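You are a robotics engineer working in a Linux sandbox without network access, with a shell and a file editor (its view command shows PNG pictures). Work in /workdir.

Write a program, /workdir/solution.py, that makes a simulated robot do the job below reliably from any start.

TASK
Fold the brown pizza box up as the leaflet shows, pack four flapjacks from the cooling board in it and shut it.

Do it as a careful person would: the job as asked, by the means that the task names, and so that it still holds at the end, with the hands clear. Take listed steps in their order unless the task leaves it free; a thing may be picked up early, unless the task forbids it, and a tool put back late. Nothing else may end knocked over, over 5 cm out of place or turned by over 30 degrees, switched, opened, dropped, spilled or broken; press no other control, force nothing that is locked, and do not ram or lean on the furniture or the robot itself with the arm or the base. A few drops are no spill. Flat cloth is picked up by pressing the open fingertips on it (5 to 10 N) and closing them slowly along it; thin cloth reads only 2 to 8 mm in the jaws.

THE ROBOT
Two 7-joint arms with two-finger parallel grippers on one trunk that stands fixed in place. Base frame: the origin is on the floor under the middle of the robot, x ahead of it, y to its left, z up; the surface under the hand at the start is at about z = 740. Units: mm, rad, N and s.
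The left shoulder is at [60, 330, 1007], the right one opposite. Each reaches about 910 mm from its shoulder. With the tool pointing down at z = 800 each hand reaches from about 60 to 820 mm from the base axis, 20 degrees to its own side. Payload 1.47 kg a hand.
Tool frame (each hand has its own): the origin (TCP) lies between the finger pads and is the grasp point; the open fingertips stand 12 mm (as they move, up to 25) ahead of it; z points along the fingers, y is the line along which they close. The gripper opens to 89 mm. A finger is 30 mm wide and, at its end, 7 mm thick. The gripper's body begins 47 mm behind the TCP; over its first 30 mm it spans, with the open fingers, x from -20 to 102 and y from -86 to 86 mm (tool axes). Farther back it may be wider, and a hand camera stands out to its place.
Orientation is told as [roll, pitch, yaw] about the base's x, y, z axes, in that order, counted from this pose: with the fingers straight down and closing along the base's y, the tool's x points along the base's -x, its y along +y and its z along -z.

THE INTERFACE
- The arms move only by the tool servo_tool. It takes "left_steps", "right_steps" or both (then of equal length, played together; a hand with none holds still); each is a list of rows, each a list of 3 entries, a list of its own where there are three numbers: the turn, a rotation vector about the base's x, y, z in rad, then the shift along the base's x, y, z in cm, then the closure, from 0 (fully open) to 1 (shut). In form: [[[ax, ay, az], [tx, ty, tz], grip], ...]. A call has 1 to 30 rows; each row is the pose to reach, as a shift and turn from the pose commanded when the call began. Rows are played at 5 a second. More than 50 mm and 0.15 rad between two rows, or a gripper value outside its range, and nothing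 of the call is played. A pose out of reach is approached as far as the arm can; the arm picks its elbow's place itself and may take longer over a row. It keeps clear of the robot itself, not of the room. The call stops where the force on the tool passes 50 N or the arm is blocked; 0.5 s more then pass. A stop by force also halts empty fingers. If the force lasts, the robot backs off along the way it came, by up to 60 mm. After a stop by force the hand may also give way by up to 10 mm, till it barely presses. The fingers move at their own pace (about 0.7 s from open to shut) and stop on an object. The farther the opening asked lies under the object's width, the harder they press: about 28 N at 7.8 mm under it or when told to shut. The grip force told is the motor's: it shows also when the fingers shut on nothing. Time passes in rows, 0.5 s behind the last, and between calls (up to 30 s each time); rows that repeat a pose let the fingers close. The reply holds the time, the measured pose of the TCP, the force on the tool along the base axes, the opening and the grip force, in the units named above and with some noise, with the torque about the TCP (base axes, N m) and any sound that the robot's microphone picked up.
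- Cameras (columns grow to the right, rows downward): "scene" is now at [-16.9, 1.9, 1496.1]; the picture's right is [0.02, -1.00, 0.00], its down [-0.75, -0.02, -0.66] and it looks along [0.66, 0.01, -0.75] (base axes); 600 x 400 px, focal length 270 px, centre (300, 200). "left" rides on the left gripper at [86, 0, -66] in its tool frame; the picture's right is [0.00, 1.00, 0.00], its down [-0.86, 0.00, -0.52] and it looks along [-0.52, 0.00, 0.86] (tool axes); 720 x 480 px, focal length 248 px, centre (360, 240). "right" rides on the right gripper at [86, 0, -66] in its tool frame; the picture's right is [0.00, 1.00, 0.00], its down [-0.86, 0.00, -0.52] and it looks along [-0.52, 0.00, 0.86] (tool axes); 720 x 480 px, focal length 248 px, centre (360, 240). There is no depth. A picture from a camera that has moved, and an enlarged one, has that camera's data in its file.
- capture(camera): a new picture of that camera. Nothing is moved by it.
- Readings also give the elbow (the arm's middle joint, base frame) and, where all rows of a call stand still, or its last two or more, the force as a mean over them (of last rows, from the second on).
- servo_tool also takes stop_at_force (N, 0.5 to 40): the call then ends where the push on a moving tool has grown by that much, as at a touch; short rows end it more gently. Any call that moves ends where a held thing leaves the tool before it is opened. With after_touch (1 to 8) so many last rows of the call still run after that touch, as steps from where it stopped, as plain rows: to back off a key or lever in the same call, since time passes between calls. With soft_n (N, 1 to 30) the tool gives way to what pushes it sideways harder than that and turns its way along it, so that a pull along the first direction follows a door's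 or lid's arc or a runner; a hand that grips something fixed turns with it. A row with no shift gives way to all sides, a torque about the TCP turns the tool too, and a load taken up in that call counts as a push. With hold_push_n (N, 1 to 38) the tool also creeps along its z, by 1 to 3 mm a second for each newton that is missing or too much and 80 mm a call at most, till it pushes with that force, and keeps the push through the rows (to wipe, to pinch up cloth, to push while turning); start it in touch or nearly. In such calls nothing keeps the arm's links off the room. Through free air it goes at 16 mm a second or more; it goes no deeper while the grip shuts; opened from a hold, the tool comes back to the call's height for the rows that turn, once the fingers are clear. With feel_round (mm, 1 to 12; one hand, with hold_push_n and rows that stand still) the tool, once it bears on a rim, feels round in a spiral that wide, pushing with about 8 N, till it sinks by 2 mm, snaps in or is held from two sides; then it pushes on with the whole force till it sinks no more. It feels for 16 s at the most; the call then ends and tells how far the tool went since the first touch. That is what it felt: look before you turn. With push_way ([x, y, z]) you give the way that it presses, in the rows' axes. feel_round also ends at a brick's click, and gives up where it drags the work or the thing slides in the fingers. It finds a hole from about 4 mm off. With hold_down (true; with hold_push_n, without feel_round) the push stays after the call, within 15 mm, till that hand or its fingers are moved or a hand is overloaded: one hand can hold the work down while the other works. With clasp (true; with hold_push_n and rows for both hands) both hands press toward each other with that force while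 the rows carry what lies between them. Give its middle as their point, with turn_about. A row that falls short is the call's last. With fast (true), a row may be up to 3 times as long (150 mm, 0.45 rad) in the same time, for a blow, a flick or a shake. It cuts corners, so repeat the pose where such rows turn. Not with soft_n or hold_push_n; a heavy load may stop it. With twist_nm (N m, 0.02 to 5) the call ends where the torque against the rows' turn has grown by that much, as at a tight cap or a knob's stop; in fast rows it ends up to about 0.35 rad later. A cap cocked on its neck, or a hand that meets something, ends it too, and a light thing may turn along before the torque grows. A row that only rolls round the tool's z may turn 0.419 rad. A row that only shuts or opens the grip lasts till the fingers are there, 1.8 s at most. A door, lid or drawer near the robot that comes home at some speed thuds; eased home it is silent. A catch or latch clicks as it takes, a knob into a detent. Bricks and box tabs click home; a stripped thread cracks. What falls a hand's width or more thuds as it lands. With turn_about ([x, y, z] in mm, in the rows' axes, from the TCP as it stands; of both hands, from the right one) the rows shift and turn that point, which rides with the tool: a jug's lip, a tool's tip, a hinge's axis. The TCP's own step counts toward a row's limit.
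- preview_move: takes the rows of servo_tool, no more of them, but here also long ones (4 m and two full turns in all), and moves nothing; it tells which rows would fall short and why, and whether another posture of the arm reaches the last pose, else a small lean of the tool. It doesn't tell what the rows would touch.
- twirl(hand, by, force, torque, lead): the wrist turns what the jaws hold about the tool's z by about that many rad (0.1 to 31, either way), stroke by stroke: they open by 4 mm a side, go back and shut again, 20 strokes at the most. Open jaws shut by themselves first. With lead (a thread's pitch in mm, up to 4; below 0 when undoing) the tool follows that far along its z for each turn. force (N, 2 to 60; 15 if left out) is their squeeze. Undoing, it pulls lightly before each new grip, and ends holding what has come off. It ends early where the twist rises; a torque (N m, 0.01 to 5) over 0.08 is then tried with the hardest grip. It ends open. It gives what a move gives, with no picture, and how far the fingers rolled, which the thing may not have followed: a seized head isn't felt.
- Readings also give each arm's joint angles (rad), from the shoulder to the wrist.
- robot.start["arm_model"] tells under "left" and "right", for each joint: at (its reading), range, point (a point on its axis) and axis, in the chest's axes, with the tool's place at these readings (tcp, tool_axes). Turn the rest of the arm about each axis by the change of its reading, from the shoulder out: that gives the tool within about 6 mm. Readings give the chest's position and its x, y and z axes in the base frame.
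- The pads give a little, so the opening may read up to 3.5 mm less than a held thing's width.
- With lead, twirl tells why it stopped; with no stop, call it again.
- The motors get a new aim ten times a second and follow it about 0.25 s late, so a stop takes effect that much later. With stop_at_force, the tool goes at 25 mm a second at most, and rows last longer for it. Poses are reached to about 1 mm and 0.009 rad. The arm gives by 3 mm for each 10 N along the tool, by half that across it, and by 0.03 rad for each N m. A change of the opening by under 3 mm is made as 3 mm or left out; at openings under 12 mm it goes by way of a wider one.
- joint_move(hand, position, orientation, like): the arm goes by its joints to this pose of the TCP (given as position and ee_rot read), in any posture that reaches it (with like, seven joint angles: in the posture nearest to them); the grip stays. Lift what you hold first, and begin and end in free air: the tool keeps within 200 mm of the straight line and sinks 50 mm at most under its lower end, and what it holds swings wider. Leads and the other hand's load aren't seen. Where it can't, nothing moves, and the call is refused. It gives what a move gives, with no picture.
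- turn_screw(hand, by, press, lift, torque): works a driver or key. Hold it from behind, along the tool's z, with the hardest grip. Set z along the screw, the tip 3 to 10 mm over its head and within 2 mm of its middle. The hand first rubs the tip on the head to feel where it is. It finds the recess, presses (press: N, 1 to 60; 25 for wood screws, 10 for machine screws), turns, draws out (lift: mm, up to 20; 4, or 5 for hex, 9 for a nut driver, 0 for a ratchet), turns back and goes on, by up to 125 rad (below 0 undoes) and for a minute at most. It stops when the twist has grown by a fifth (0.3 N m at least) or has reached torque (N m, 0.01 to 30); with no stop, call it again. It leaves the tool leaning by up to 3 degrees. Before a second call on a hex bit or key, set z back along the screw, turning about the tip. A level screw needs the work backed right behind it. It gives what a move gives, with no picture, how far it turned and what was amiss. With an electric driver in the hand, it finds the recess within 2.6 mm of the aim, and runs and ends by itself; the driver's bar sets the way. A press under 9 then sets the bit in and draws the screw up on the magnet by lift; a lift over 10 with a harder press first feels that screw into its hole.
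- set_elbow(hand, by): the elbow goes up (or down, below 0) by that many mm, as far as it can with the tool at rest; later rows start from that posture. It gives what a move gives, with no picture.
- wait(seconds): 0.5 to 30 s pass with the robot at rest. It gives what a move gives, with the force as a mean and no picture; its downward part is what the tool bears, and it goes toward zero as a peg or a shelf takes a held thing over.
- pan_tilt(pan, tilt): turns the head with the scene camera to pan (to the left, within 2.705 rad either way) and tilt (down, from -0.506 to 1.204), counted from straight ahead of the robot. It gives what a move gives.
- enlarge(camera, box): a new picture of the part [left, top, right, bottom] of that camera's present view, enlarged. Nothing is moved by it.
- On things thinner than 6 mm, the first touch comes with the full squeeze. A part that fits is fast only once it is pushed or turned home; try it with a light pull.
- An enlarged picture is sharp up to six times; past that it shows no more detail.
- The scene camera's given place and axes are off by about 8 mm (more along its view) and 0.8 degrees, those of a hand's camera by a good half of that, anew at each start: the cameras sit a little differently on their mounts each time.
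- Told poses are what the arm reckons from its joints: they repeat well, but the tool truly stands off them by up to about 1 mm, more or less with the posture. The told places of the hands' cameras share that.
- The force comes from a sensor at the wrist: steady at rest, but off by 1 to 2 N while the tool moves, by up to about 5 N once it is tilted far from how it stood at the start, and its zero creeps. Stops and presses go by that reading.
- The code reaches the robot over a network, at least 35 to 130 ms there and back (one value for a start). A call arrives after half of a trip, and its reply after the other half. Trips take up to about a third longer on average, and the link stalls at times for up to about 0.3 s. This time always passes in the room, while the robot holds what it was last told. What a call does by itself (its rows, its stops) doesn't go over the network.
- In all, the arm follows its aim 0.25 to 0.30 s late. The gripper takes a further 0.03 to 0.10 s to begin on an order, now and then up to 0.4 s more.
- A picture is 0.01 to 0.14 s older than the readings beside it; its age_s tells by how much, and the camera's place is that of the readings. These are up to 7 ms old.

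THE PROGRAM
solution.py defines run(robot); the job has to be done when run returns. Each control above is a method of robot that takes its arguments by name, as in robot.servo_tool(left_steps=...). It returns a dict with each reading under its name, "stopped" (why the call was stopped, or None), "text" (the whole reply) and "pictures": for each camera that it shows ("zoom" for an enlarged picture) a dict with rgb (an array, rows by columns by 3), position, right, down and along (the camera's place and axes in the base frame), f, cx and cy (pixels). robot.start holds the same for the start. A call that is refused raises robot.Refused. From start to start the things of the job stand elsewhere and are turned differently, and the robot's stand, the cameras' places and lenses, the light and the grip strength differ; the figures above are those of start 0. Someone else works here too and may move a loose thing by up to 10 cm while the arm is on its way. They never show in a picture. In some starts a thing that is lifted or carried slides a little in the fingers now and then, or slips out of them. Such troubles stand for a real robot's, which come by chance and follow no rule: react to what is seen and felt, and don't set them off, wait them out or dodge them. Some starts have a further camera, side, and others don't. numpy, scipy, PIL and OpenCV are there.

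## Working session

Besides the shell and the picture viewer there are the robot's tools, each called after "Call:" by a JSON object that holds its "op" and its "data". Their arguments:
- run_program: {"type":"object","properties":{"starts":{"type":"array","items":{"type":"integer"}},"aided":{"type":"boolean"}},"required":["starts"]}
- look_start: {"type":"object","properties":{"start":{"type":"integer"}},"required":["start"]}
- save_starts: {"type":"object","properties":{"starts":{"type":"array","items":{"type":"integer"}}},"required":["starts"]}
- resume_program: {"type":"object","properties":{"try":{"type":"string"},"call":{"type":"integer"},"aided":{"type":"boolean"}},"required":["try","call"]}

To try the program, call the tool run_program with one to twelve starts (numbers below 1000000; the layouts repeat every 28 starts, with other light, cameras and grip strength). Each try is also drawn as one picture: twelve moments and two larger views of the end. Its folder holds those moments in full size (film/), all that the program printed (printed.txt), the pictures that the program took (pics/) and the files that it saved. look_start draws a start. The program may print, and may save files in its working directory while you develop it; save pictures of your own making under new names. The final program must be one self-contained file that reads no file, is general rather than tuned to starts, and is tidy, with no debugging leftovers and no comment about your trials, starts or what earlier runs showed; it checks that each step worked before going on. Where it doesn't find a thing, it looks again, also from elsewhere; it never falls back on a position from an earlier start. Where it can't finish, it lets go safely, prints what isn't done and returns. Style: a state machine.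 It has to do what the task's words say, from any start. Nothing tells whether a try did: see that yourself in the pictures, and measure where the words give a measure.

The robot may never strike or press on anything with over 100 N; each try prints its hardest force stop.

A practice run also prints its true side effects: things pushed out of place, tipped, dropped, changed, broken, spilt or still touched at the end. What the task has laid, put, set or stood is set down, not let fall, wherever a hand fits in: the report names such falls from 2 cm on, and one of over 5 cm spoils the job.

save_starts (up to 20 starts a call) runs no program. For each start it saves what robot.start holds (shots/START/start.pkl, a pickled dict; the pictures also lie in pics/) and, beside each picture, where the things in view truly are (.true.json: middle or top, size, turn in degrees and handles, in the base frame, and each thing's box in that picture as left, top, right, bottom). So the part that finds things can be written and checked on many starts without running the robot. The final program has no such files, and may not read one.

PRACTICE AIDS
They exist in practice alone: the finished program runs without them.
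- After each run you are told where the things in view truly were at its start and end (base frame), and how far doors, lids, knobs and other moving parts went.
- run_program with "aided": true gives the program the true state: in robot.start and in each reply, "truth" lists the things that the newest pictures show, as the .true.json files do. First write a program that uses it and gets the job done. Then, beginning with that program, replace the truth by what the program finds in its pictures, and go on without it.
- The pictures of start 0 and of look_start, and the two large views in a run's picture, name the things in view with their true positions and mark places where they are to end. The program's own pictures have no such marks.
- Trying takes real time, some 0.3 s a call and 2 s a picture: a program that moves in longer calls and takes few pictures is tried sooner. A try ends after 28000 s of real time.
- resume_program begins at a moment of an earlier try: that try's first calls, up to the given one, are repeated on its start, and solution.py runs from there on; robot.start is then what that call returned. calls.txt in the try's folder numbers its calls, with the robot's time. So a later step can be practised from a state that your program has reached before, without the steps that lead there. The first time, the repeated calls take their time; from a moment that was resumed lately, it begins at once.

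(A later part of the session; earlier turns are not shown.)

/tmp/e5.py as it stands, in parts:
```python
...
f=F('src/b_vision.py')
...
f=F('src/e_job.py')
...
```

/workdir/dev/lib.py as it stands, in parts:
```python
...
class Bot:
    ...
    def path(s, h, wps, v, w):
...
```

Call:
{"op": "run_program", "data": {"starts": [196,197,198,199,200,201,202,203,204,205,206,207]}}

```text
start 196: the program ran to its end; ended at 875 s after 560 calls; force stops 0; side effects: none; picture: runs/075_start196/film.png
truly, at the start (base frame, mm): brown pizza box middle [599.0, -243.0, 741.0], turned 6.0 degrees; flapjack middle [563.0, 287.0, 759.0], turned -95.0 degrees; brown pizza box inside top [598.0, -241.0, 743.0], turned 6.0 degrees; flapjack middle [717.0, 285.0, 759.0], turned -92.0 degrees; flapjack middle [485.0, 264.0, 759.0], turned -88.0 degrees; flapjack middle [639.0, 262.0, 759.0], turned -85.0 degrees; brown pizza box left back ear middle [483.0, -155.0, 741.0], turned to 0.0 degrees (shut 90.0, open 0.0); brown pizza box left lid wing middle [482.0, -55.0, 741.0], turned to 0.0 degrees (shut 90.0, open 0.0); cooling board middle [601.0, 275.0, 745.0], turned -91.0 degrees; brown pizza box left side middle [493.0, -255.0, 741.0], turned to -0.0 degrees (shut 90.0, open 0.0); brown pizza box back wall middle [588.0, -143.0, 741.0], turned to -0.0 degrees (shut 90.0, open 0.0); brown pizza box lid middle [577.0, -48.0, 741.0], turned to 0.0 degrees (shut 90.0, open 0.0); brown pizza box lid flap middle [567.0, 42.0, 741.0], turned to 0.0 degrees (shut 90.0, open 0.0); brown pizza box right lid wing middle [672.0, -35.0, 741.0], turned to 0.0 degrees (shut 90.0, open 0.0); brown pizza box left front ear middle [505.0, -356.0, 741.0], turned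 to -0.0 degrees (shut 90.0, open 0.0); brown pizza box right back ear middle [692.0, -132.0, 741.0], turned to 0.0 degrees (shut 90.0, open 0.0)
truly, at the end (base frame, mm): brown pizza box middle [523.0, -51.0, 741.0], turned -180.0 degrees; brown pizza box inside top [523.0, -53.0, 743.0], turned -180.0 degrees; cooling board middle [601.0, 275.0, 745.0], turned -91.0 degrees
truly, parts that move: brown pizza box left back ear turns from 90 (shut) to 0 (open) degrees: 0 at the start, -27.9 to 160.1 on the way, 90.8 at the end; brown pizza box left lid wing turns from 90 (shut) to 0 (open) degrees: 0 at the start, 0 to 162.5 on the way, 96.9 at the end; brown pizza box left side turns from 90 (shut) to 0 (open) degrees: -0 at the start, -0.1 to 146.4 on the way, 89.5 at the end; brown pizza box back wall turns from 90 (shut) to 0 (open) degrees: -0 at the start, -1.3 to 90.6 on the way, 87.5 at the end; brown pizza box lid turns from 90 (shut) to 0 (open) degrees: 0 at the start, -3.7 to 92.9 on the way, 92.9 at the end; brown pizza box lid flap turns from 90 (shut) to 0 (open) degrees: 0 at the start, 0 to 117.4 on the way, 86.8 at the end; brown pizza box right lid wing turns from 90 (shut) to 0 (open) degrees: 0 at the start, 0 to 160.5 on the way, 95.7 at the end; brown pizza box left front ear turns from 90 (shut) to 0 (open) degrees: -0 at the start, -27.9 to 142.4 on the way, 89.6 at the end
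The box is folded, packed and shut.

start 197: the program ran to its end; ended at 819 s after 469 calls; force stops 0; side effects: none; picture: runs/075_start197/film.png
truly, at the start (base frame, mm): brown pizza box middle [607.0, -231.0, 741.0], turned 143.0 degrees; flapjack middle [776.0, 216.0, 759.0], turned 172.0 degrees; brown pizza box inside top [606.0, -232.0, 743.0], turned 143.0 degrees; flapjack middle [756.0, -15.0, 759.0], turned 167.0 degrees; flapjack middle [747.0, 65.0, 759.0], turned 175.0 degrees; flapjack middle [785.0, 136.0, 759.0], turned 165.0 degrees; brown pizza box right back ear middle [463.0, -248.0, 741.0], turned to 0.0 degrees (shut 90.0, open 0.0); brown pizza box right side middle [523.0, -167.0, 741.0], turned to 0.0 degrees (shut 90.0, open 0.0); brown pizza box back wall middle [547.0, -311.0, 741.0], turned to -0.0 degrees (shut 90.0, open 0.0); brown pizza box right lid wing middle [412.0, -333.0, 741.0], turned to 0.0 degrees (shut 90.0, open 0.0); brown pizza box lid middle [490.0, -388.0, 741.0], turned to -0.0 degrees (shut 90.0, open 0.0); brown pizza box right front ear middle [585.0, -85.0, 741.0], turned to -0.0 degrees (shut 90.0, open 0.0); brown pizza box left back ear middle [632.0, -374.0, 741.0], turned to 0.0 degrees (shut 90.0, open 0.0); brown pizza box front wall middle [668.0, -150.0, 741.0], turned to -0.0 degrees (shut 90.0, open 0.0); brown pizza box left side middle [692.0, -294.0, 741.0], turned to -0.0 degrees (shut 90.0, open 0.0); brown pizza box left lid wing middle [564.0, -447.0, 741.0], turned to 0.0 degrees (shut 90.0, open 0.0)
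truly, at the end (base frame, mm): brown pizza box middle [558.0, -45.0, 741.0], turned -180.0 degrees; brown pizza box inside top [558.0, -47.0, 743.0], turned -180.0 degrees
truly, parts that move: brown pizza box right back ear turns from 90 (shut) to 0 (open) degrees: 0 at the start, -27.9 to 159.3 on the way, 89.4 at the end; brown pizza box right side turns from 90 (shut) to 0 (open) degrees: 0 at the start, 0 to 146.7 on the way, 89.4 at the end; brown pizza box back wall turns from 90 (shut) to 0 (open) degrees: -0 at the start, -0.7 to 90.6 on the way, 87.6 at the end; brown pizza box right lid wing turns from 90 (shut) to 0 (open) degrees: 0 at the start, 0 to 166.8 on the way, 99.5 at the end; brown pizza box lid turns from 90 (shut) to 0 (open) degrees: -0 at the start, -3.8 to 93.7 on the way, 93.7 at the end; brown pizza box right front ear turns from 90 (shut) to 0 (open) degrees: -0 at the start, -27.9 to 145.9 on the way, 89.6 at the end; brown pizza box left back ear turns from 90 (shut) to 0 (open) degrees: 0 at the start, -27.9 to 160.6 on the way, 90.4 at the end; brown pizza box front wall turns from 90 (shut) to 0 (open) degrees: -0 at the start, -0 to 92 on the way, 89.4 at the end
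While folding the lid's wings and flap: the flap stands at only 27 degrees.
The box is folded, packed and shut.

start 198: the program ran to its end; ended at 780 s after 431 calls; force stops 0; side effects: none; picture: runs/075_start198/film.png
truly, at the start (base frame, mm): brown pizza box middle [482.0, -66.0, 741.0], turned -179.0 degrees; flapjack middle [516.0, 267.0, 759.0], turned 104.0 degrees; brown pizza box inside top [482.0, -67.0, 743.0], turned -179.0 degrees; flapjack middle [596.0, 254.0, 759.0], turned 94.0 degrees; flapjack middle [443.0, 232.0, 759.0], turned 97.0 degrees; flapjack middle [669.0, 289.0, 759.0], turned 101.0 degrees; cooling board middle [556.0, 260.0, 745.0], turned 98.0 degrees; brown pizza box right side middle [376.0, -67.0, 741.0], turned to -0.0 degrees (shut 90.0, open 0.0); brown pizza box right front ear middle [375.0, 36.0, 741.0], turned to -0.0 degrees (shut 90.0, open 0.0); brown pizza box front wall middle [481.0, 35.0, 741.0], turned to -0.0 degrees (shut 90.0, open 0.0); brown pizza box right back ear middle [377.0, -167.0, 741.0], turned to 0.0 degrees (shut 90.0, open 0.0); brown pizza box wall top middle [481.0, 63.0, 741.0], turned to -0.0 degrees (shut 90.0, open 0.0); brown pizza box inner wall middle [480.0, 89.0, 741.0], turned to 0.0 degrees (shut 90.0, open 0.0); brown pizza box back wall middle [483.0, -166.0, 741.0], turned to -0.0 degrees (shut 90.0, open 0.0); brown pizza box left side middle [587.0, -65.0, 741.0], turned to -0.0 degrees (shut 90.0, open 0.0); brown pizza box left front ear middle [586.0, 38.0, 741.0], turned to -0.0 degrees (shut 90.0, open 0.0)
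truly, at the end (base frame, mm): brown pizza box middle [546.0, -28.0, 741.0], turned -180.0 degrees; flapjack middle [575.0, -60.0, 752.0], turned 91.0 degrees; brown pizza box inside top [546.0, -30.0, 743.0], turned -180.0 degrees; flapjack middle [516.0, -61.0, 752.0], turned 90.0 degrees; flapjack middle [576.0, -1.0, 752.0], turned 91.0 degrees; flapjack middle [515.0, -2.0, 752.0], turned 90.0 degrees; cooling board middle [556.0, 260.0, 745.0], turned 98.0 degrees
truly, parts that move: brown pizza box right side turns from 90 (shut) to 0 (open) degrees: -0 at the start, -0 to 145.9 on the way, 89.5 at the end; brown pizza box right front ear turns from 90 (shut) to 0 (open) degrees: -0 at the start, -27.3 to 144.5 on the way, 89.6 at the end; brown pizza box front wall turns from 90 (shut) to 0 (open) degrees: -0 at the start, -0 to 92 on the way, 89.5 at the end; brown pizza box right back ear turns from 90 (shut) to 0 (open) degrees: 0 at the start, -27.2 to 158.8 on the way, 90.9 at the end; brown pizza box wall top turns from 90 (shut) to 0 (open) degrees: -0 at the start, -0.1 to 85.1 on the way, 80 at the end; brown pizza box inner wall turns from 90 (shut) to 0 (open) degrees: 0 at the start, 0 to 113.4 on the way, 99 at the end; brown pizza box back wall turns from 90 (shut) to 0 (open) degrees: -0 at the start, -1.4 to 90.6 on the way, 87.6 at the end; brown pizza box left side turns from 90 (shut) to 0 (open) degrees: -0 at the start, -0 to 145.8 on the way, 89.5 at the end
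While packing the four flapjacks: the flapjack has slipped out.
The box is folded, packed and shut.

start 199: the program ran to its end; ended at 741 s after 424 calls; force stops 0; side effects: none; picture: runs/075_start199/film.png
truly, at the start (base frame, mm): brown pizza box middle [539.0, -63.0, 741.0], turned 169.0 degrees; flapjack middle [728.0, 210.0, 759.0], turned -92.0 degrees; brown pizza box inside top [539.0, -65.0, 743.0], turned 169.0 degrees; flapjack middle [882.0, 217.0, 759.0], turned -89.0 degrees; flapjack middle [652.0, 183.0, 759.0], turned -85.0 degrees; flapjack middle [806.0, 189.0, 759.0], turned -82.0 degrees; brown pizza box right back ear middle [417.0, -142.0, 741.0], turned to 0.0 degrees (shut 90.0, open 0.0); brown pizza box right side middle [435.0, -43.0, 741.0], turned to -0.0 degrees (shut 90.0, open 0.0); brown pizza box back wall middle [520.0, -162.0, 741.0], turned to -0.0 degrees (shut 90.0, open 0.0); brown pizza box right lid wing middle [408.0, -241.0, 741.0], turned to 0.0 degrees (shut 90.0, open 0.0); brown pizza box lid middle [503.0, -256.0, 741.0], turned to -0.0 degrees (shut 90.0, open 0.0); brown pizza box right front ear middle [455.0, 57.0, 741.0], turned to -0.0 degrees (shut 90.0, open 0.0); brown pizza box left back ear middle [624.0, -181.0, 741.0], turned to 0.0 degrees (shut 90.0, open 0.0); brown pizza box front wall middle [558.0, 36.0, 741.0], turned to -0.0 degrees (shut 90.0, open 0.0); brown pizza box left side middle [643.0, -83.0, 741.0], turned to -0.0 degrees (shut 90.0, open 0.0); brown pizza box wall top middle [563.0, 63.0, 741.0], turned to -0.0 degrees (shut 90.0, open 0.0)
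truly, at the end (base frame, mm): brown pizza box middle [517.0, -68.0, 741.0], turned 177.0 degrees; flapjack middle [554.0, -104.0, 752.0], turned -3.0 degrees; brown pizza box inside top [517.0, -70.0, 743.0], turned 177.0 degrees; flapjack middle [483.0, -101.0, 752.0], turned -3.0 degrees; flapjack middle [549.0, -45.0, 752.0], turned -92.0 degrees; flapjack middle [489.0, -41.0, 752.0], turned -92.0 degrees; brown pizza box right back ear middle [460.0, -139.0, 765.0], turned to 90.5 degrees (shut 90.0, open 0.0)
truly, parts that move: brown pizza box right back ear turns from 90 (shut) to 0 (open) degrees: 0 at the start, -50.6 to 160.3 on the way, 90.5 at the end; brown pizza box right side turns from 90 (shut) to 0 (open) degrees: -0 at the start, -0 to 152.3 on the way, 90 at the end; brown pizza box back wall turns from 90 (shut) to 0 (open) degrees: -0 at the start, -1.2 to 90.6 on the way, 87.6 at the end; brown pizza box right lid wing turns from 90 (shut) to 0 (open) degrees: 0 at the start, 0 to 166.1 on the way, 99.1 at the end; brown pizza box lid turns from 90 (shut) to 0 (open) degrees: -0 at the start, -3.7 to 93.7 on the way, 93.7 at the end; brown pizza box right front ear turns from 90 (shut) to 0 (open) degrees: -0 at the start, -50.6 to 145.1 on the way, 89.6 at the end; brown pizza box left back ear turns from 90 (shut) to 0 (open) degrees: 0 at the start, -25.3 to 161.7 on the way, 90.6 at the end; brown pizza box front wall turns from 90 (shut) to 0 (open) degrees: -0 at the start, -0 to 91.1 on the way, 89.4 at the end
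While packing the four flapjacks: the flapjack has slipped out.
The box is folded, packed and shut.

start 200: the program ran to its end; ended at 757 s after 443 calls; force stops 1, the hardest at 50 N; side effects: none; picture: runs/075_start200/film.png
truly, at the start (base frame, mm): brown pizza box middle [646.0, -124.0, 741.0], turned 140.0 degrees; flapjack middle [572.0, 156.0, 759.0], turned -98.0 degrees; brown pizza box inside top [645.0, -125.0, 743.0], turned 140.0 degrees; flapjack middle [726.0, 146.0, 759.0], turned -95.0 degrees; flapjack middle [494.0, 137.0, 759.0], turned -91.0 degrees; flapjack middle [648.0, 127.0, 759.0], turned -88.0 degrees; brown pizza box right back ear middle [501.0, -134.0, 741.0], turned to 0.0 degrees (shut 90.0, open 0.0); brown pizza box right lid wing middle [446.0, -217.0, 741.0], turned to 0.0 degrees (shut 90.0, open 0.0); cooling board middle [610.0, 141.0, 745.0], turned -94.0 degrees; brown pizza box right side middle [565.0, -57.0, 741.0], turned to -0.0 degrees (shut 90.0, open 0.0); brown pizza box back wall middle [582.0, -202.0, 741.0], turned to -0.0 degrees (shut 90.0, open 0.0); brown pizza box lid middle [521.0, -276.0, 741.0], turned to 0.0 degrees (shut 90.0, open 0.0); brown pizza box lid flap middle [464.0, -346.0, 741.0], turned to 0.0 degrees (shut 90.0, open 0.0); brown pizza box right front ear middle [630.0, 22.0, 741.0], turned to -0.0 degrees (shut 90.0, open 0.0); brown pizza box left lid wing middle [593.0, -339.0, 741.0], turned to 0.0 degrees (shut 90.0, open 0.0); brown pizza box left back ear middle [664.0, -269.0, 741.0], turned to 0.0 degrees (shut 90.0, open 0.0)
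truly, at the end (base frame, mm): brown pizza box middle [522.0, -49.0, 741.0], turned -179.0 degrees; brown pizza box inside top [522.0, -51.0, 743.0], turned -179.0 degrees
truly, parts that move: brown pizza box right back ear turns from 90 (shut) to 0 (open) degrees: 0 at the start, -30.4 to 158.9 on the way, 90.9 at the end; brown pizza box right lid wing turns from 90 (shut) to 0 (open) degrees: 0 at the start, 0 to 163 on the way, 97.2 at the end; brown pizza box right side turns from 90 (shut) to 0 (open) degrees: -0 at the start, -0.1 to 147.3 on the way, 89.4 at the end; brown pizza box back wall turns from 90 (shut) to 0 (open) degrees: -0 at the start, -1 to 90.6 on the way, 87.5 at the end; brown pizza box lid turns from 90 (shut) to 0 (open) degrees: 0 at the start, -3.7 to 92.9 on the way, 92.9 at the end; brown pizza box lid flap turns from 90 (shut) to 0 (open) degrees: 0 at the start, 0 to 117.1 on the way, 86.8 at the end; brown pizza box right front ear turns from 90 (shut) to 0 (open) degrees: -0 at the start, -30.4 to 147.8 on the way, 89.6 at the end; brown pizza box left lid wing turns from 90 (shut) to 0 (open) degrees: 0 at the start, 0 to 162.9 on the way, 97.1 at the end
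While folding the sides up: stopped in row 10 (left hand): the force on the tool passed its limit at 50 N (the readings are from after the stop).
The box is folded, packed and shut.

start 201: the program ran to its end; ended at 788 s after 438 calls; force stops 0; side effects: none; picture: runs/075_start201/film.png
truly, at the start (base frame, mm): brown pizza box middle [623.0, -276.0, 741.0], turned 158.0 degrees; flapjack middle [682.0, 68.0, 759.0], turned -30.0 degrees; brown pizza box inside top [622.0, -277.0, 743.0], turned 158.0 degrees; flapjack middle [785.0, 276.0, 759.0], turned -34.0 degrees; flapjack middle [703.0, 146.0, 759.0], turned -36.0 degrees; flapjack middle [764.0, 198.0, 759.0], turned -26.0 degrees; brown pizza box right side middle [525.0, -235.0, 741.0], turned to 0.0 degrees (shut 90.0, open 0.0); brown pizza box right front ear middle [564.0, -141.0, 741.0], turned to -0.0 degrees (shut 90.0, open 0.0); brown pizza box right back ear middle [487.0, -328.0, 741.0], turned to 0.0 degrees (shut 90.0, open 0.0); brown pizza box front wall middle [661.0, -182.0, 741.0], turned to -0.0 degrees (shut 90.0, open 0.0); brown pizza box wall top middle [672.0, -157.0, 741.0], turned to -0.0 degrees (shut 90.0, open 0.0); brown pizza box back wall middle [585.0, -369.0, 741.0], turned to -0.0 degrees (shut 90.0, open 0.0); brown pizza box right lid wing middle [459.0, -424.0, 741.0], turned to 0.0 degrees (shut 90.0, open 0.0); cooling board middle [733.0, 172.0, 745.0], turned -32.0 degrees; brown pizza box inner wall middle [682.0, -132.0, 741.0], turned to 0.0 degrees (shut 90.0, open 0.0); brown pizza box lid middle [548.0, -457.0, 741.0], turned to 0.0 degrees (shut 90.0, open 0.0)
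truly, at the end (base frame, mm): brown pizza box middle [560.0, -62.0, 741.0], turned -180.0 degrees; brown pizza box inside top [560.0, -64.0, 743.0], turned -180.0 degrees
truly, parts that move: brown pizza box right side turns from 90 (shut) to 0 (open) degrees: 0 at the start, 0 to 146.5 on the way, 89.5 at the end; brown pizza box right front ear turns from 90 (shut) to 0 (open) degrees: -0 at the start, -27.9 to 144.7 on the way, 89.6 at the end; brown pizza box right back ear turns from 90 (shut) to 0 (open) degrees: 0 at the start, -27.9 to 160.7 on the way, 91.3 at the end; brown pizza box front wall turns from 90 (shut) to 0 (open) degrees: -0 at the start, -0 to 92.1 on the way, 89.4 at the end; brown pizza box wall top turns from 90 (shut) to 0 (open) degrees: -0 at the start, -0.1 to 88.4 on the way, 84 at the end; brown pizza box back wall turns from 90 (shut) to 0 (open) degrees: -0 at the start, -0.2 to 90.6 on the way, 87.6 at the end; brown pizza box right lid wing turns from 90 (shut) to 0 (open) degrees: 0 at the start, 0 to 165.3 on the way, 98.7 at the end; brown pizza box inner wall turns from 90 (shut) to 0 (open) degrees: 0 at the start, 0 to 109.4 on the way, 95.1 at the end
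The box is folded, packed and shut.

start 202: the program ran to its end; ended at 703 s after 403 calls; force stops 0; side effects: none; picture: runs/075_start202/film.png
truly, at the start (base frame, mm): brown pizza box middle [524.0, -147.0, 741.0], turned -168.0 degrees; flapjack middle [707.0, 121.0, 759.0], turned -85.0 degrees; brown pizza box inside top [524.0, -149.0, 743.0], turned -168.0 degrees; flapjack middle [553.0, 125.0, 759.0], turned -89.0 degrees; flapjack middle [630.0, 147.0, 759.0], turned -95.0 degrees; flapjack middle [784.0, 143.0, 759.0], turned -93.0 degrees; brown pizza box back wall middle [544.0, -246.0, 741.0], turned to -0.0 degrees (shut 90.0, open 0.0); brown pizza box lid middle [564.0, -339.0, 741.0], turned to 0.0 degrees (shut 90.0, open 0.0); brown pizza box left back ear middle [648.0, -224.0, 741.0], turned to 0.0 degrees (shut 90.0, open 0.0); brown pizza box right back ear middle [441.0, -266.0, 741.0], turned to 0.0 degrees (shut 90.0, open 0.0); brown pizza box left lid wing middle [658.0, -323.0, 741.0], turned to 0.0 degrees (shut 90.0, open 0.0); brown pizza box right lid wing middle [471.0, -361.0, 741.0], turned to 0.0 degrees (shut 90.0, open 0.0); brown pizza box left side middle [628.0, -126.0, 741.0], turned to -0.0 degrees (shut 90.0, open 0.0); brown pizza box right side middle [421.0, -168.0, 741.0], turned to -0.0 degrees (shut 90.0, open 0.0); brown pizza box lid flap middle [582.0, -428.0, 741.0], turned to 0.0 degrees (shut 90.0, open 0.0); brown pizza box front wall middle [504.0, -48.0, 741.0], turned to -0.0 degrees (shut 90.0, open 0.0)
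truly, at the end (base frame, mm): brown pizza box middle [526.0, -56.0, 741.0], turned 180.0 degrees; brown pizza box inside top [526.0, -57.0, 743.0], turned 180.0 degrees
truly, parts that move: brown pizza box back wall turns from 90 (shut) to 0 (open) degrees: -0 at the start, -0.6 to 90.6 on the way, 87.6 at the end; brown pizza box lid turns from 90 (shut) to 0 (open) degrees: 0 at the start, -3.7 to 94 on the way, 94 at the end; brown pizza box left back ear turns from 90 (shut) to 0 (open) degrees: 0 at the start, -27.9 to 159.9 on the way, 90.1 at the end; brown pizza box right back ear turns from 90 (shut) to 0 (open) degrees: 0 at the start, -27.9 to 159.4 on the way, 89.9 at the end; brown pizza box left lid wing turns from 90 (shut) to 0 (open) degrees: 0 at the start, 0 to 162.7 on the way, 97 at the end; brown pizza box right lid wing turns from 90 (shut) to 0 (open) degrees: 0 at the start, 0 to 166.7 on the way, 98.9 at the end; brown pizza box left side turns from 90 (shut) to 0 (open) degrees: -0 at the start, -0 to 146.7 on the way, 89.5 at the end; brown pizza box right side turns from 90 (shut) to 0 (open) degrees: -0 at the start, -0 to 146.7 on the way, 89.5 at the end
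The box is folded, packed and shut.

start 203: the program ran to its end; ended at 907 s after 509 calls; force stops 0; side effects: none; picture: runs/075_start203/film.png
truly, at the start (base frame, mm): brown pizza box middle [474.0, -252.0, 741.0], turned -137.0 degrees; flapjack middle [606.0, 12.0, 759.0], turned 151.0 degrees; brown pizza box inside top [476.0, -254.0, 743.0], turned -137.0 degrees; flapjack middle [677.0, 148.0, 759.0], turned 149.0 degrees; flapjack middle [691.0, 228.0, 759.0], turned 155.0 degrees; flapjack middle [620.0, 91.0, 759.0], turned 159.0 degrees; brown pizza box front wall middle [406.0, -178.0, 741.0], turned to -0.0 degrees (shut 90.0, open 0.0); brown pizza box left side middle [552.0, -181.0, 741.0], turned to -0.0 degrees (shut 90.0, open 0.0); brown pizza box wall top middle [388.0, -158.0, 741.0], turned to -0.0 degrees (shut 90.0, open 0.0); brown pizza box back wall middle [543.0, -326.0, 741.0], turned to -0.0 degrees (shut 90.0, open 0.0); brown pizza box right side middle [397.0, -324.0, 741.0], turned to 0.0 degrees (shut 90.0, open 0.0); brown pizza box left front ear middle [483.0, -106.0, 741.0], turned to -0.0 degrees (shut 90.0, open 0.0); brown pizza box inner wall middle [369.0, -138.0, 741.0], turned to 0.0 degrees (shut 90.0, open 0.0); brown pizza box right front ear middle [327.0, -249.0, 741.0], turned to -0.0 degrees (shut 90.0, open 0.0); brown pizza box left back ear middle [620.0, -255.0, 741.0], turned to 0.0 degrees (shut 90.0, open 0.0); brown pizza box right back ear middle [465.0, -398.0, 741.0], turned to 0.0 degrees (shut 90.0, open 0.0)
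truly, at the end (base frame, mm): brown pizza box middle [500.0, -121.0, 741.0], turned 178.0 degrees; brown pizza box inside top [500.0, -122.0, 743.0], turned 178.0 degrees; flapjack middle [531.0, -155.0, 752.0], turned -92.0 degrees; flapjack middle [532.0, -95.0, 752.0], turned -92.0 degrees; flapjack middle [472.0, -94.0, 752.0], turned -92.0 degrees; brown pizza box right back ear middle [443.0, -191.0, 766.0], turned to 93.3 degrees (shut 90.0, open 0.0); brown pizza box back wall middle [498.0, -198.0, 766.0], turned to 87.9 degrees (shut 90.0, open 0.0); brown pizza box left back ear middle [553.0, -194.0, 766.0], turned to 92.6 degrees (shut 90.0, open 0.0)
truly, parts that move: brown pizza box front wall turns from 90 (shut) to 0 (open) degrees: -0 at the start, -0 to 91.5 on the way, 89.4 at the end; brown pizza box left side turns from 90 (shut) to 0 (open) degrees: -0 at the start, -0 to 146.7 on the way, 89.8 at the end; brown pizza box wall top turns from 90 (shut) to 0 (open) degrees: -0 at the start, -0.1 to 94.3 on the way, 85.4 at the end; brown pizza box back wall turns from 90 (shut) to 0 (open) degrees: -0 at the start, -0.9 to 90.6 on the way, 87.9 at the end; brown pizza box right side turns from 90 (shut) to 0 (open) degrees: 0 at the start, 0 to 146.6 on the way, 89.8 at the end; brown pizza box left front ear turns from 90 (shut) to 0 (open) degrees: -0 at the start, -27.9 to 147.6 on the way, 89.6 at the end; brown pizza box inner wall turns from 90 (shut) to 0 (open) degrees: 0 at the start, 0 to 110.1 on the way, 93.7 at the end; brown pizza box right front ear turns from 90 (shut) to 0 (open) degrees: -0 at the start, -27.9 to 144.9 on the way, 89.6 at the end
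While packing the four flapjacks: the flapjack has slipped out.
While packing the four flapjacks: the flapjack has slipped out.
The box is folded, packed and shut.

start 204: the program ran to its end; ended at 704 s after 402 calls; force stops 0; side effects: none; picture: runs/075_start204/film.png
truly, at the start (base frame, mm): brown pizza box middle [567.0, -76.0, 741.0], turned 142.0 degrees; flapjack middle [707.0, 151.0, 759.0], turned -134.0 degrees; brown pizza box inside top [566.0, -78.0, 743.0], turned 142.0 degrees; flapjack middle [594.0, 255.0, 759.0], turned -136.0 degrees; flapjack middle [634.0, 185.0, 759.0], turned -126.0 degrees; flapjack middle [521.0, 289.0, 759.0], turned -130.0 degrees; brown pizza box back wall middle [505.0, -156.0, 741.0], turned to -0.0 degrees (shut 90.0, open 0.0); brown pizza box right side middle [483.0, -12.0, 741.0], turned to -0.0 degrees (shut 90.0, open 0.0); brown pizza box right back ear middle [422.0, -92.0, 741.0], turned to 0.0 degrees (shut 90.0, open 0.0); brown pizza box front wall middle [628.0, 3.0, 741.0], turned to -0.0 degrees (shut 90.0, open 0.0); brown pizza box left side middle [650.0, -141.0, 741.0], turned to -0.0 degrees (shut 90.0, open 0.0); brown pizza box lid middle [447.0, -232.0, 741.0], turned to 0.0 degrees (shut 90.0, open 0.0); brown pizza box left back ear middle [589.0, -220.0, 741.0], turned to 0.0 degrees (shut 90.0, open 0.0); brown pizza box right front ear middle [545.0, 69.0, 741.0], turned to -0.0 degrees (shut 90.0, open 0.0); brown pizza box right lid wing middle [370.0, -176.0, 741.0], turned to 0.0 degrees (shut 90.0, open 0.0); brown pizza box wall top middle [645.0, 25.0, 741.0], turned to -0.0 degrees (shut 90.0, open 0.0)
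truly, at the end (base frame, mm): brown pizza box middle [508.0, -72.0, 741.0], turned 178.0 degrees; flapjack middle [538.0, -107.0, 752.0], turned -92.0 degrees; brown pizza box inside top [507.0, -73.0, 743.0], turned 178.0 degrees; flapjack middle [478.0, -102.0, 752.0], turned -92.0 degrees; flapjack middle [540.0, -44.0, 752.0], turned -92.0 degrees; flapjack middle [480.0, -45.0, 752.0], turned -92.0 degrees; brown pizza box right back ear middle [451.0, -143.0, 766.0], turned to 91.3 degrees (shut 90.0, open 0.0); brown pizza box back wall middle [505.0, -149.0, 766.0], turned to 87.6 degrees (shut 90.0, open 0.0)
truly, parts that move: brown pizza box back wall turns from 90 (shut) to 0 (open) degrees: -0 at the start, -1.3 to 90.6 on the way, 87.6 at the end; brown pizza box right side turns from 90 (shut) to 0 (open) degrees: -0 at the start, -0 to 146.6 on the way, 89.5 at the end; brown pizza box right back ear turns from 90 (shut) to 0 (open) degrees: 0 at the start, -27.9 to 159.9 on the way, 91.3 at the end; brown pizza box front wall turns from 90 (shut) to 0 (open) degrees: -0 at the start, -0 to 92 on the way, 89.4 at the end; brown pizza box left side turns from 90 (shut) to 0 (open) degrees: -0 at the start, -0 to 146.3 on the way, 89.5 at the end; brown pizza box lid turns from 90 (shut) to 0 (open) degrees: 0 at the start, -3.7 to 93.5 on the way, 93.5 at the end; brown pizza box left back ear turns from 90 (shut) to 0 (open) degrees: 0 at the start, -27.9 to 159.3 on the way, 91.3 at the end; brown pizza box right front ear turns from 90 (shut) to 0 (open) degrees: -0 at the start, -27.9 to 143.8 on the way, 89.6 at the end
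The box is folded, packed and shut.

start 205: the program ran to its end; ended at 839 s after 461 calls; force stops 0; side effects: none; picture: runs/075_start205/film.png
truly, at the start (base frame, mm): brown pizza box middle [573.0, 17.0, 741.0], turned -173.0 degrees; flapjack middle [697.0, 242.0, 759.0], turned -115.0 degrees; brown pizza box inside top [573.0, 15.0, 743.0], turned -173.0 degrees; flapjack middle [775.0, 224.0, 759.0], turned -122.0 degrees; flapjack middle [643.0, 302.0, 759.0], turned -125.0 degrees; flapjack middle [565.0, 321.0, 759.0], turned -118.0 degrees; brown pizza box right back ear middle [481.0, -96.0, 741.0], turned to 0.0 degrees (shut 90.0, open 0.0); brown pizza box right side middle [468.0, 4.0, 741.0], turned to -0.0 degrees (shut 90.0, open 0.0); cooling board middle [670.0, 273.0, 745.0], turned -121.0 degrees; brown pizza box inner wall middle [554.0, 171.0, 741.0], turned to 0.0 degrees (shut 90.0, open 0.0); brown pizza box right lid wing middle [503.0, -193.0, 741.0], turned to 0.0 degrees (shut 90.0, open 0.0); brown pizza box wall top middle [557.0, 144.0, 741.0], turned to -0.0 degrees (shut 90.0, open 0.0); brown pizza box right front ear middle [455.0, 105.0, 741.0], turned to -0.0 degrees (shut 90.0, open 0.0); brown pizza box back wall middle [585.0, -83.0, 741.0], turned to -0.0 degrees (shut 90.0, open 0.0); brown pizza box front wall middle [560.0, 117.0, 741.0], turned to -0.0 degrees (shut 90.0, open 0.0); brown pizza box lid middle [597.0, -178.0, 741.0], turned to 0.0 degrees (shut 90.0, open 0.0)
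truly, at the end (base frame, mm): brown pizza box middle [491.0, -168.0, 741.0], turned 180.0 degrees; brown pizza box inside top [491.0, -170.0, 743.0], turned 180.0 degrees; brown pizza box back wall middle [491.0, -246.0, 766.0], turned to 87.7 degrees (shut 90.0, open 0.0); brown pizza box right lid wing middle [417.0, -172.0, 769.0], turned to 99.0 degrees (shut 90.0, open 0.0); brown pizza box lid middle [491.0, -175.0, 787.0], turned to 94.2 degrees (shut 90.0, open 0.0); brown pizza box right side middle [410.0, -168.0, 766.0], turned to 89.9 degrees (shut 90.0, open 0.0)
truly, parts that move: brown pizza box right back ear turns from 90 (shut) to 0 (open) degrees: 0 at the start, -51.3 to 158.5 on the way, 91.4 at the end; brown pizza box right side turns from 90 (shut) to 0 (open) degrees: -0 at the start, -0 to 152.5 on the way, 89.9 at the end; brown pizza box inner wall turns from 90 (shut) to 0 (open) degrees: 0 at the start, 0 to 109.8 on the way, 93.3 at the end; brown pizza box right lid wing turns from 90 (shut) to 0 (open) degrees: 0 at the start, 0 to 165.7 on the way, 99 at the end; brown pizza box wall top turns from 90 (shut) to 0 (open) degrees: -0 at the start, -0.1 to 94.6 on the way, 85.8 at the end; brown pizza box right front ear turns from 90 (shut) to 0 (open) degrees: -0 at the start, -51.3 to 144.3 on the way, 89.6 at the end; brown pizza box back wall turns from 90 (shut) to 0 (open) degrees: -0 at the start, -1.1 to 90.6 on the way, 87.7 at the end; brown pizza box front wall turns from 90 (shut) to 0 (open) degrees: -0 at the start, -0 to 91.1 on the way, 89.4 at the end
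While packing the four flapjacks: the flapjack has slipped out.
The box is folded, packed and shut.

start 206: the program ran to its end; ended at 758 s after 403 calls; force stops 0; side effects: none; picture: runs/075_start206/film.png
truly, at the start (base frame, mm): brown pizza box middle [537.0, -81.0, 741.0], turned 156.0 degrees; flapjack middle [480.0, 200.0, 759.0], turned -41.0 degrees; brown pizza box inside top [537.0, -82.0, 743.0], turned 156.0 degrees; flapjack middle [586.0, 311.0, 759.0], turned -38.0 degrees; flapjack middle [622.0, 383.0, 759.0], turned -45.0 degrees; flapjack middle [516.0, 272.0, 759.0], turned -48.0 degrees; brown pizza box right side middle [441.0, -38.0, 741.0], turned to -0.0 degrees (shut 90.0, open 0.0); brown pizza box right back ear middle [400.0, -129.0, 741.0], turned to 0.0 degrees (shut 90.0, open 0.0); brown pizza box back wall middle [496.0, -173.0, 741.0], turned to -0.0 degrees (shut 90.0, open 0.0); brown pizza box right front ear middle [483.0, 56.0, 741.0], turned to -0.0 degrees (shut 90.0, open 0.0); brown pizza box front wall middle [578.0, 11.0, 741.0], turned to -0.0 degrees (shut 90.0, open 0.0); brown pizza box right lid wing middle [369.0, -224.0, 741.0], turned to 0.0 degrees (shut 90.0, open 0.0); brown pizza box wall top middle [589.0, 36.0, 741.0], turned to -0.0 degrees (shut 90.0, open 0.0); brown pizza box lid middle [457.0, -260.0, 741.0], turned to 0.0 degrees (shut 90.0, open 0.0); brown pizza box left side middle [634.0, -124.0, 741.0], turned to -0.0 degrees (shut 90.0, open 0.0); brown pizza box left back ear middle [593.0, -215.0, 741.0], turned to 0.0 degrees (shut 90.0, open 0.0)
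truly, at the end (base frame, mm): brown pizza box middle [533.0, -69.0, 741.0], turned 180.0 degrees; flapjack middle [564.0, -101.0, 752.0], turned 90.0 degrees; brown pizza box inside top [533.0, -71.0, 743.0], turned 180.0 degrees; flapjack middle [503.0, -101.0, 752.0], turned 90.0 degrees; flapjack middle [563.0, -40.0, 752.0], turned 89.0 degrees; flapjack middle [503.0, -42.0, 752.0], turned 90.0 degrees; cooling board middle [551.0, 291.0, 745.0], turned -44.0 degrees; brown pizza box right back ear middle [477.0, -142.0, 766.0], turned to 90.9 degrees (shut 90.0, open 0.0)
truly, parts that move: brown pizza box right side turns from 90 (shut) to 0 (open) degrees: -0 at the start, -0 to 147 on the way, 89.5 at the end; brown pizza box right back ear turns from 90 (shut) to 0 (open) degrees: 0 at the start, -29 to 159.1 on the way, 90.9 at the end; brown pizza box back wall turns from 90 (shut) to 0 (open) degrees: -0 at the start, -1.3 to 90.6 on the way, 87.5 at the end; brown pizza box right front ear turns from 90 (shut) to 0 (open) degrees: -0 at the start, -29 to 142 on the way, 89.6 at the end; brown pizza box front wall turns from 90 (shut) to 0 (open) degrees: -0 at the start, -0 to 92.1 on the way, 89.4 at the end; brown pizza box right lid wing turns from 90 (shut) to 0 (open) degrees: 0 at the start, 0 to 161.5 on the way, 96.4 at the end; brown pizza box wall top turns from 90 (shut) to 0 (open) degrees: -0 at the start, -0.1 to 88.6 on the way, 85.1 at the end; brown pizza box lid turns from 90 (shut) to 0 (open) degrees: 0 at the start, -3.7 to 92.7 on the way, 92.7 at the end
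The box is folded, packed and shut.

start 207: the program ran to its end; ended at 808 s after 465 calls; force stops 0; side effects: none; picture: runs/075_start207/film.png
truly, at the start (base frame, mm): brown pizza box middle [484.0, -180.0, 741.0], turned -138.0 degrees; flapjack middle [633.0, 208.0, 759.0], turned 108.0 degrees; brown pizza box inside top [485.0, -181.0, 743.0], turned -138.0 degrees; flapjack middle [416.0, 124.0, 759.0], turned 104.0 degrees; flapjack middle [565.0, 164.0, 759.0], turned 101.0 degrees; flapjack middle [484.0, 167.0, 759.0], turned 111.0 degrees; cooling board middle [525.0, 166.0, 745.0], turned 105.0 degrees; brown pizza box front wall middle [416.0, -106.0, 741.0], turned to -0.0 degrees (shut 90.0, open 0.0); brown pizza box wall top middle [397.0, -85.0, 741.0], turned to -0.0 degrees (shut 90.0, open 0.0); brown pizza box right side middle [406.0, -251.0, 741.0], turned to 0.0 degrees (shut 90.0, open 0.0); brown pizza box right front ear middle [337.0, -175.0, 741.0], turned to -0.0 degrees (shut 90.0, open 0.0); brown pizza box inner wall middle [379.0, -65.0, 741.0], turned to 0.0 degrees (shut 90.0, open 0.0); brown pizza box left side middle [562.0, -109.0, 741.0], turned to -0.0 degrees (shut 90.0, open 0.0); brown pizza box left front ear middle [493.0, -33.0, 741.0], turned to -0.0 degrees (shut 90.0, open 0.0); brown pizza box back wall middle [552.0, -255.0, 741.0], turned to -0.0 degrees (shut 90.0, open 0.0); brown pizza box right back ear middle [473.0, -325.0, 741.0], turned to 0.0 degrees (shut 90.0, open 0.0)
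truly, at the end (base frame, mm): brown pizza box middle [503.0, -49.0, 741.0], turned 179.0 degrees; flapjack middle [533.0, -82.0, 752.0], turned 89.0 degrees; brown pizza box inside top [503.0, -50.0, 743.0], turned 179.0 degrees; flapjack middle [472.0, -80.0, 752.0], turned 89.0 degrees; flapjack middle [533.0, -23.0, 752.0], turned 89.0 degrees; flapjack middle [473.0, -22.0, 752.0], turned 89.0 degrees
truly, parts that move: brown pizza box front wall turns from 90 (shut) to 0 (open) degrees: -0 at the start, -0 to 93 on the way, 89.4 at the end; brown pizza box wall top turns from 90 (shut) to 0 (open) degrees: -0 at the start, -0.1 to 97 on the way, 82.9 at the end; brown pizza box right side turns from 90 (shut) to 0 (open) degrees: 0 at the start, 0 to 146.4 on the way, 89.5 at the end; brown pizza box right front ear turns from 90 (shut) to 0 (open) degrees: -0 at the start, -27.9 to 146.9 on the way, 89.6 at the end; brown pizza box inner wall turns from 90 (shut) to 0 (open) degrees: 0 at the start, 0 to 110 on the way, 96.2 at the end; brown pizza box left side turns from 90 (shut) to 0 (open) degrees: -0 at the start, -0 to 146.6 on the way, 89.5 at the end; brown pizza box left front ear turns from 90 (shut) to 0 (open) degrees: -0 at the start, -27.9 to 142.4 on the way, 89.6 at the end; brown pizza box back wall turns from 90 (shut) to 0 (open) degrees: -0 at the start, -1 to 90.6 on the way, 87.5 at the end
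While folding the ears in: the far front ear stands at only 47 degrees.
The box is folded, packed and shut.
```

```bash
cd /workdir && md5sum solution.py && ls runs/075_start203 runs/075_start203/film && tail -5 runs/075_start203/calls.txt && cat mont.py | head -30
```

```text
5f798b8a45572ec2254f07128e34bb90  solution.py
runs/075_start203:
calls.txt
film
film.png
pics
printed.txt
solution.py

runs/075_start203/film:
00_0s.png
01_35s.png
02_81s.png
03_120s.png
04_174s.png
05_289s.png
06_404s.png
07_593s.png
08_654s.png
09_715s.png
10_838s.png
11_907s.png
505 898.1 s capture
506 900.2 s servo_tool
507 903.7 s servo_tool
508 903.8 s capture
509 907.3 s servo_tool
import sys,glob
from PIL import Image, ImageDraw
# usage: mont.py out cols scale files...
out,cols,sc=sys.argv[1],int(sys.argv[2]),float(sys.argv[3]); fs=sys.argv[4:]
ims=[Image.open(f).convert('RGB') for f in fs]
w=int(max(i.width for i in ims)*sc); h=int(max(i.height for i in ims)*sc)
W=Image.new('RGB',(w*cols,h*((len(ims)+cols-1)//cols)))
for k,(im,f) in enumerate(zip(ims,fs)):
    im=im.resize((w,h),Image.LANCZOS); ImageDraw.Draw(im).text((3,3),f.split('/')[-1][:-4],fill=(255,255,0))
    W.paste(im,(w*(k%cols),h*(k//cols)))
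W.save(out)
```

View /workdir/runs/075_start203/film.png

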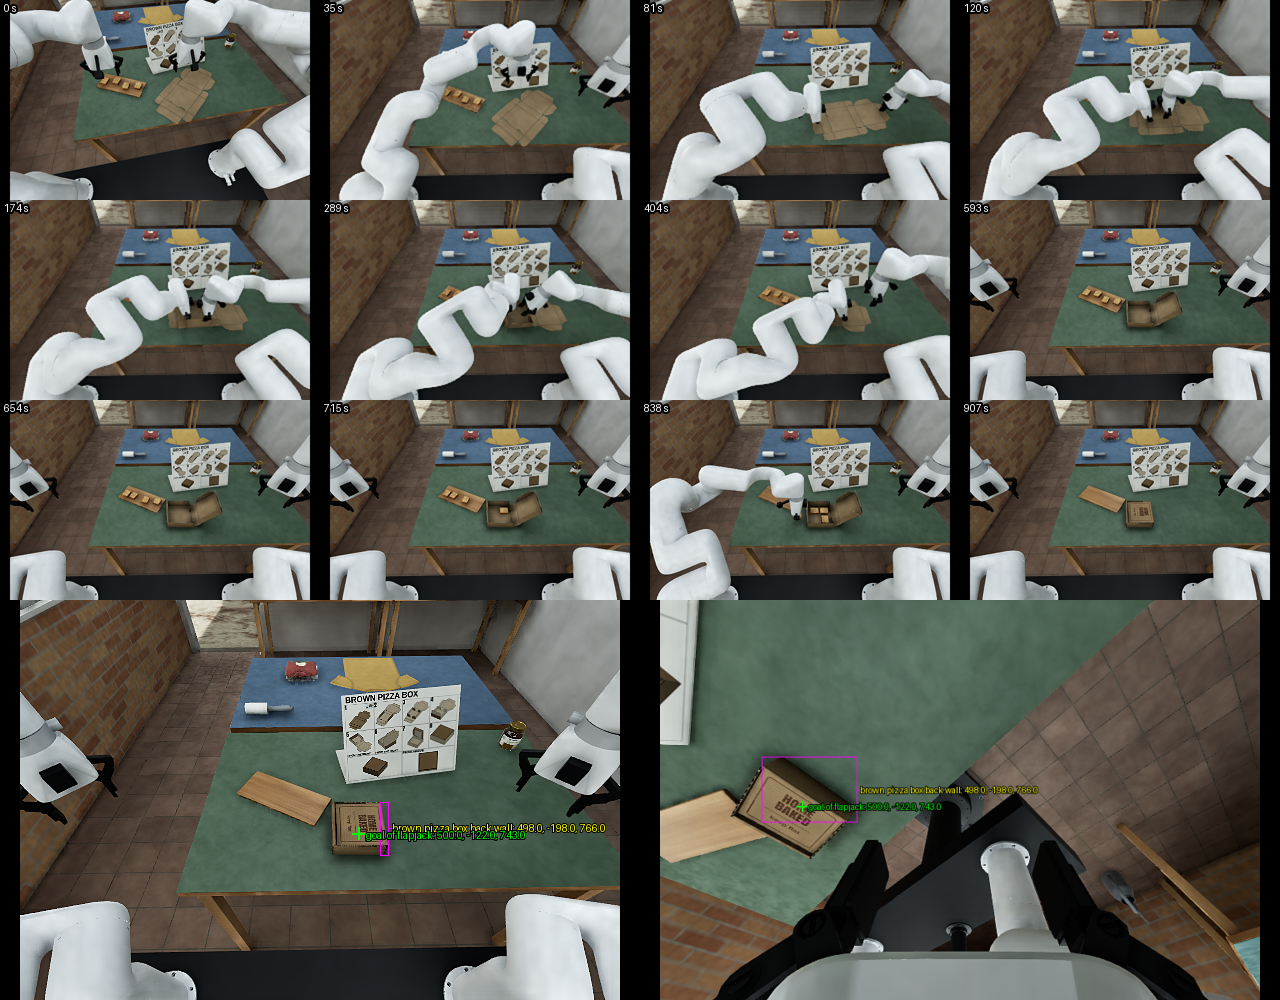

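```bash
cd /workdir && cat > endm.py <<'E'
import sys,glob,os
from PIL import Image, ImageDraw
runs=sorted(glob.glob(f'/workdir/runs/{sys.argv[1]}_start*'),key=lambda r:int(r.split('start')[-1]))
W=Image.new('RGB',(4*480,((len(runs)+3)//4)*240))
for k,r in enumerate(runs):
    fs=sorted(glob.glob(r+'/pics/*.png'),key=lambda f:int(os.path.basename(f).split('_')[0]))
    L=[f for f in fs if f.endswith('left.png')]; Z=[f for f in fs if f.endswith('zoom.png')]
    a=Image.open(L[-3]).convert('RGB').crop((190,0,530,340)).resize((240,240),Image.LANCZOS)
    b=Image.open(Z[-1]).convert('RGB'); b.thumbnail((240,240),Image.LANCZOS)
    x,y=480*(k%4),240*(k//4); W.paste(a,(x,y)); W.paste(b,(x+240,y))
    ImageDraw.Draw(W).text((x+3,y+3),r.split('_')[-1],fill=(255,255,0))
W.save(sys.argv[2])
E
python3 endm.py 075 /tmp/end075.png
```

```text
(no output)
```

View /tmp/end075.png

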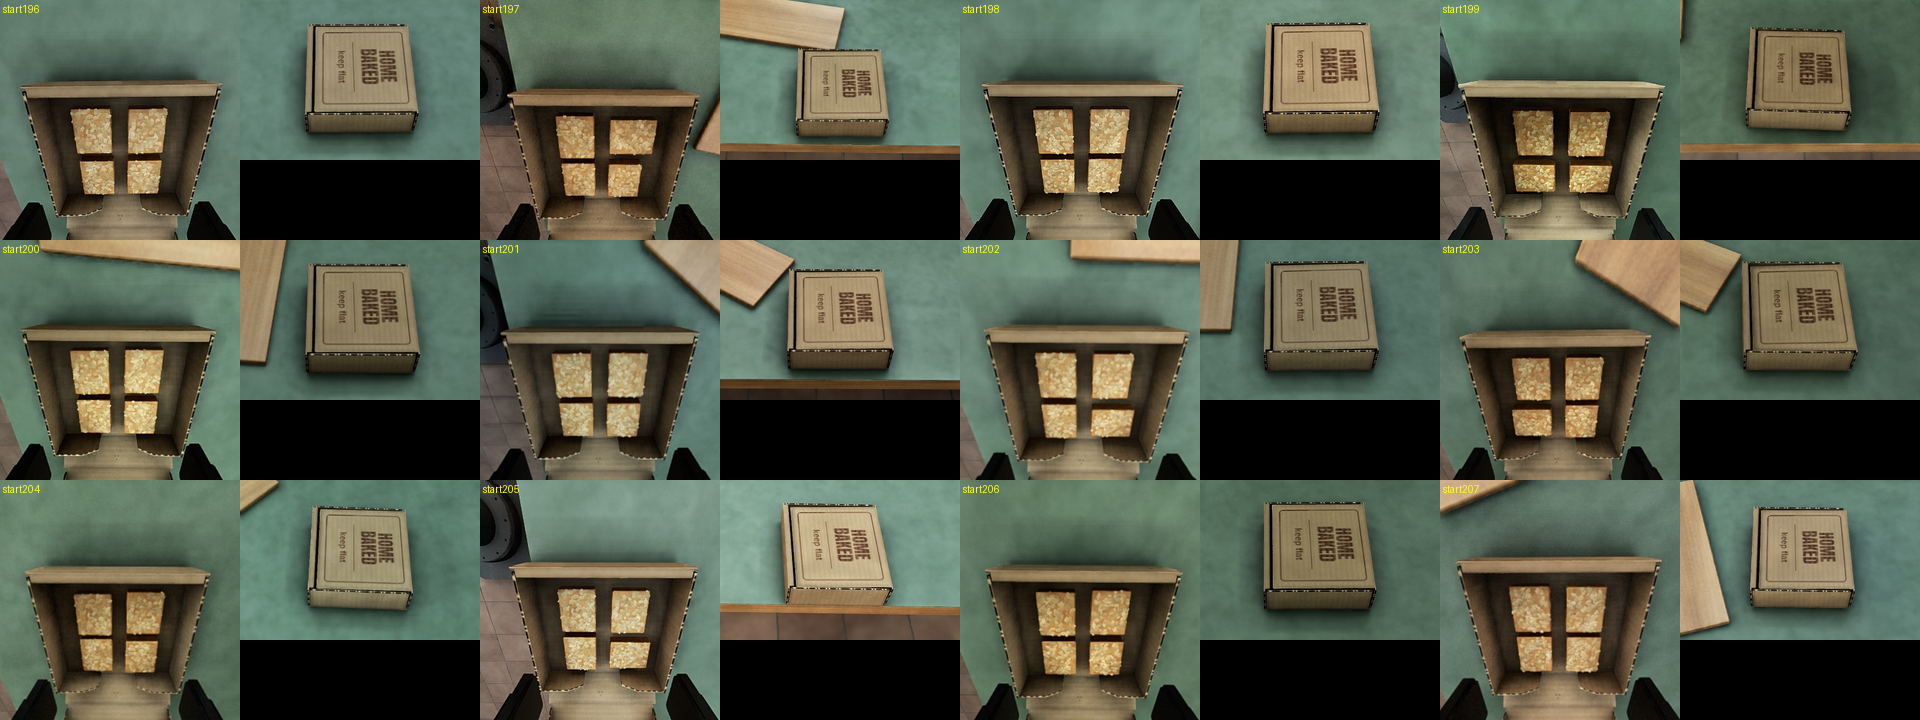

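```bash
cd /workdir && sed -n 30,110p runs/075_start200/calls.txt | tr '\n' ';' ; echo; ls runs/075_start200/film; ls runs/075_start200/pics | grep png | tr '\n' ' ' | cut -c1-900; echo; cat runs/075_start200/pics/$(ls runs/075_start200/pics | grep json | sed -n 20p)
```

```text
30 50.1 s servo_tool;31 51.9 s servo_tool;32 52.1 s capture;33 52.2 s capture;34 54.8 s servo_tool;35 56.8 s servo_tool;36 58.1 s servo_tool;37 60.3 s servo_tool;38 61.2 s joint_move;39 65.0 s servo_tool;40 65.8 s joint_move;41 65.8 s capture;42 66.6 s enlarge;43 68.9 s servo_tool;44 68.9 s capture;45 71.2 s servo_tool;46 75.1 s servo_tool;47 75.1 s capture;48 78.8 s servo_tool;49 83.7 s servo_tool;50 83.8 s capture;51 83.8 s capture;52 85.2 s servo_tool;53 86.9 s servo_tool;54 88.5 s servo_tool;55 89.5 s servo_tool;56 90.9 s servo_tool;57 91.0 s capture;58 91.1 s capture;59 92.9 s servo_tool;60 93.0 s capture;61 93.0 s capture;62 94.5 s servo_tool;63 94.5 s capture;64 94.6 s capture;65 96.5 s servo_tool;66 96.6 s capture;67 96.7 s capture;68 98.1 s servo_tool;69 99.6 s servo_tool;70 101.4 s servo_tool;71 102.4 s servo_tool;72 103.8 s servo_tool;73 103.9 s capture;74 104.0 s capture;75 105.6 s servo_tool;76 105.6 s capture;77 105.7 s capture;78 107.3 s servo_tool;79 107.3 s capture;80 107.4 s capture;81 109.9 s servo_tool;82 111.6 s servo_tool;83 111.7 s capture;84 111.8 s capture;85 113.4 s servo_tool;86 115.2 s servo_tool;87 116.7 s servo_tool;88 116.7 s capture;89 118.7 s servo_tool;90 120.5 s servo_tool;91 122.5 s servo_tool;92 124.1 s servo_tool;93 125.8 s servo_tool;94 127.0 s servo_tool;95 128.8 s servo_tool;96 130.7 s servo_tool;97 132.5 s servo_tool;98 136.3 s servo_tool;99 137.5 s servo_tool;100 138.8 s servo_tool;101 145.4 s servo_tool;102 146.2 s servo_tool;103 148.7 s servo_tool;104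 150.1 s servo_tool;105 150.1 s capture;106 151.8 s servo_tool;107 154.1 s servo_tool;108 155.5 s servo_tool;109 155.5 s capture;110 155.6 s capture;
00_0s.png
01_34s.png
02_66s.png
03_100s.png
04_145s.png
05_204s.png
06_261s.png
07_368s.png
08_515s.png
09_601s.png
10_690s.png
11_757s.png
000_left.png 000_right.png 000_scene.png 006_scene.png 007_zoom.png 009_right.png 011_right.png 014_right.png 016_right.png 020_left.png 022_left.png 024_left.png 027_left.png 031_left.png 032_right.png 039_left.png 040_right.png 051_scene.png 052_zoom.png 054_right.png 058_left.png 062_left.png 063_right.png 071_left.png 072_right.png 074_left.png 075_right.png 077_left.png 078_right.png 081_left.png 082_right.png 089_left.png 090_right.png 093_left.png 094_right.png 096_left.png 097_right.png 101_left.png 102_right.png 106_right.png 127_right.png 132_left.png 133_right.png 137_right.png 158_right.png 160_right.png 172_right.png 177_left.png 178_right.png 182_left.png 194_left.png 196_left.png 204_left.png 228_right.png 229_right.png 232_left.png 233_right.png 243_right.png 248_left.png 249_right.png 253_right.png 262_right.png 271_left.png 272_right.png 277_right.png 295_right.png 299_

{"position": [577.3, -288.1, 1047.6], "right": [-1.0, -0.0019, 0.0032], "down": [0.0, 0.8588, 0.5124], "along": [-0.0037, 0.5124, -0.8587], "f": 247.7, "cx": 360.0, "cy": 240.0, "age_s": 0.019}
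```

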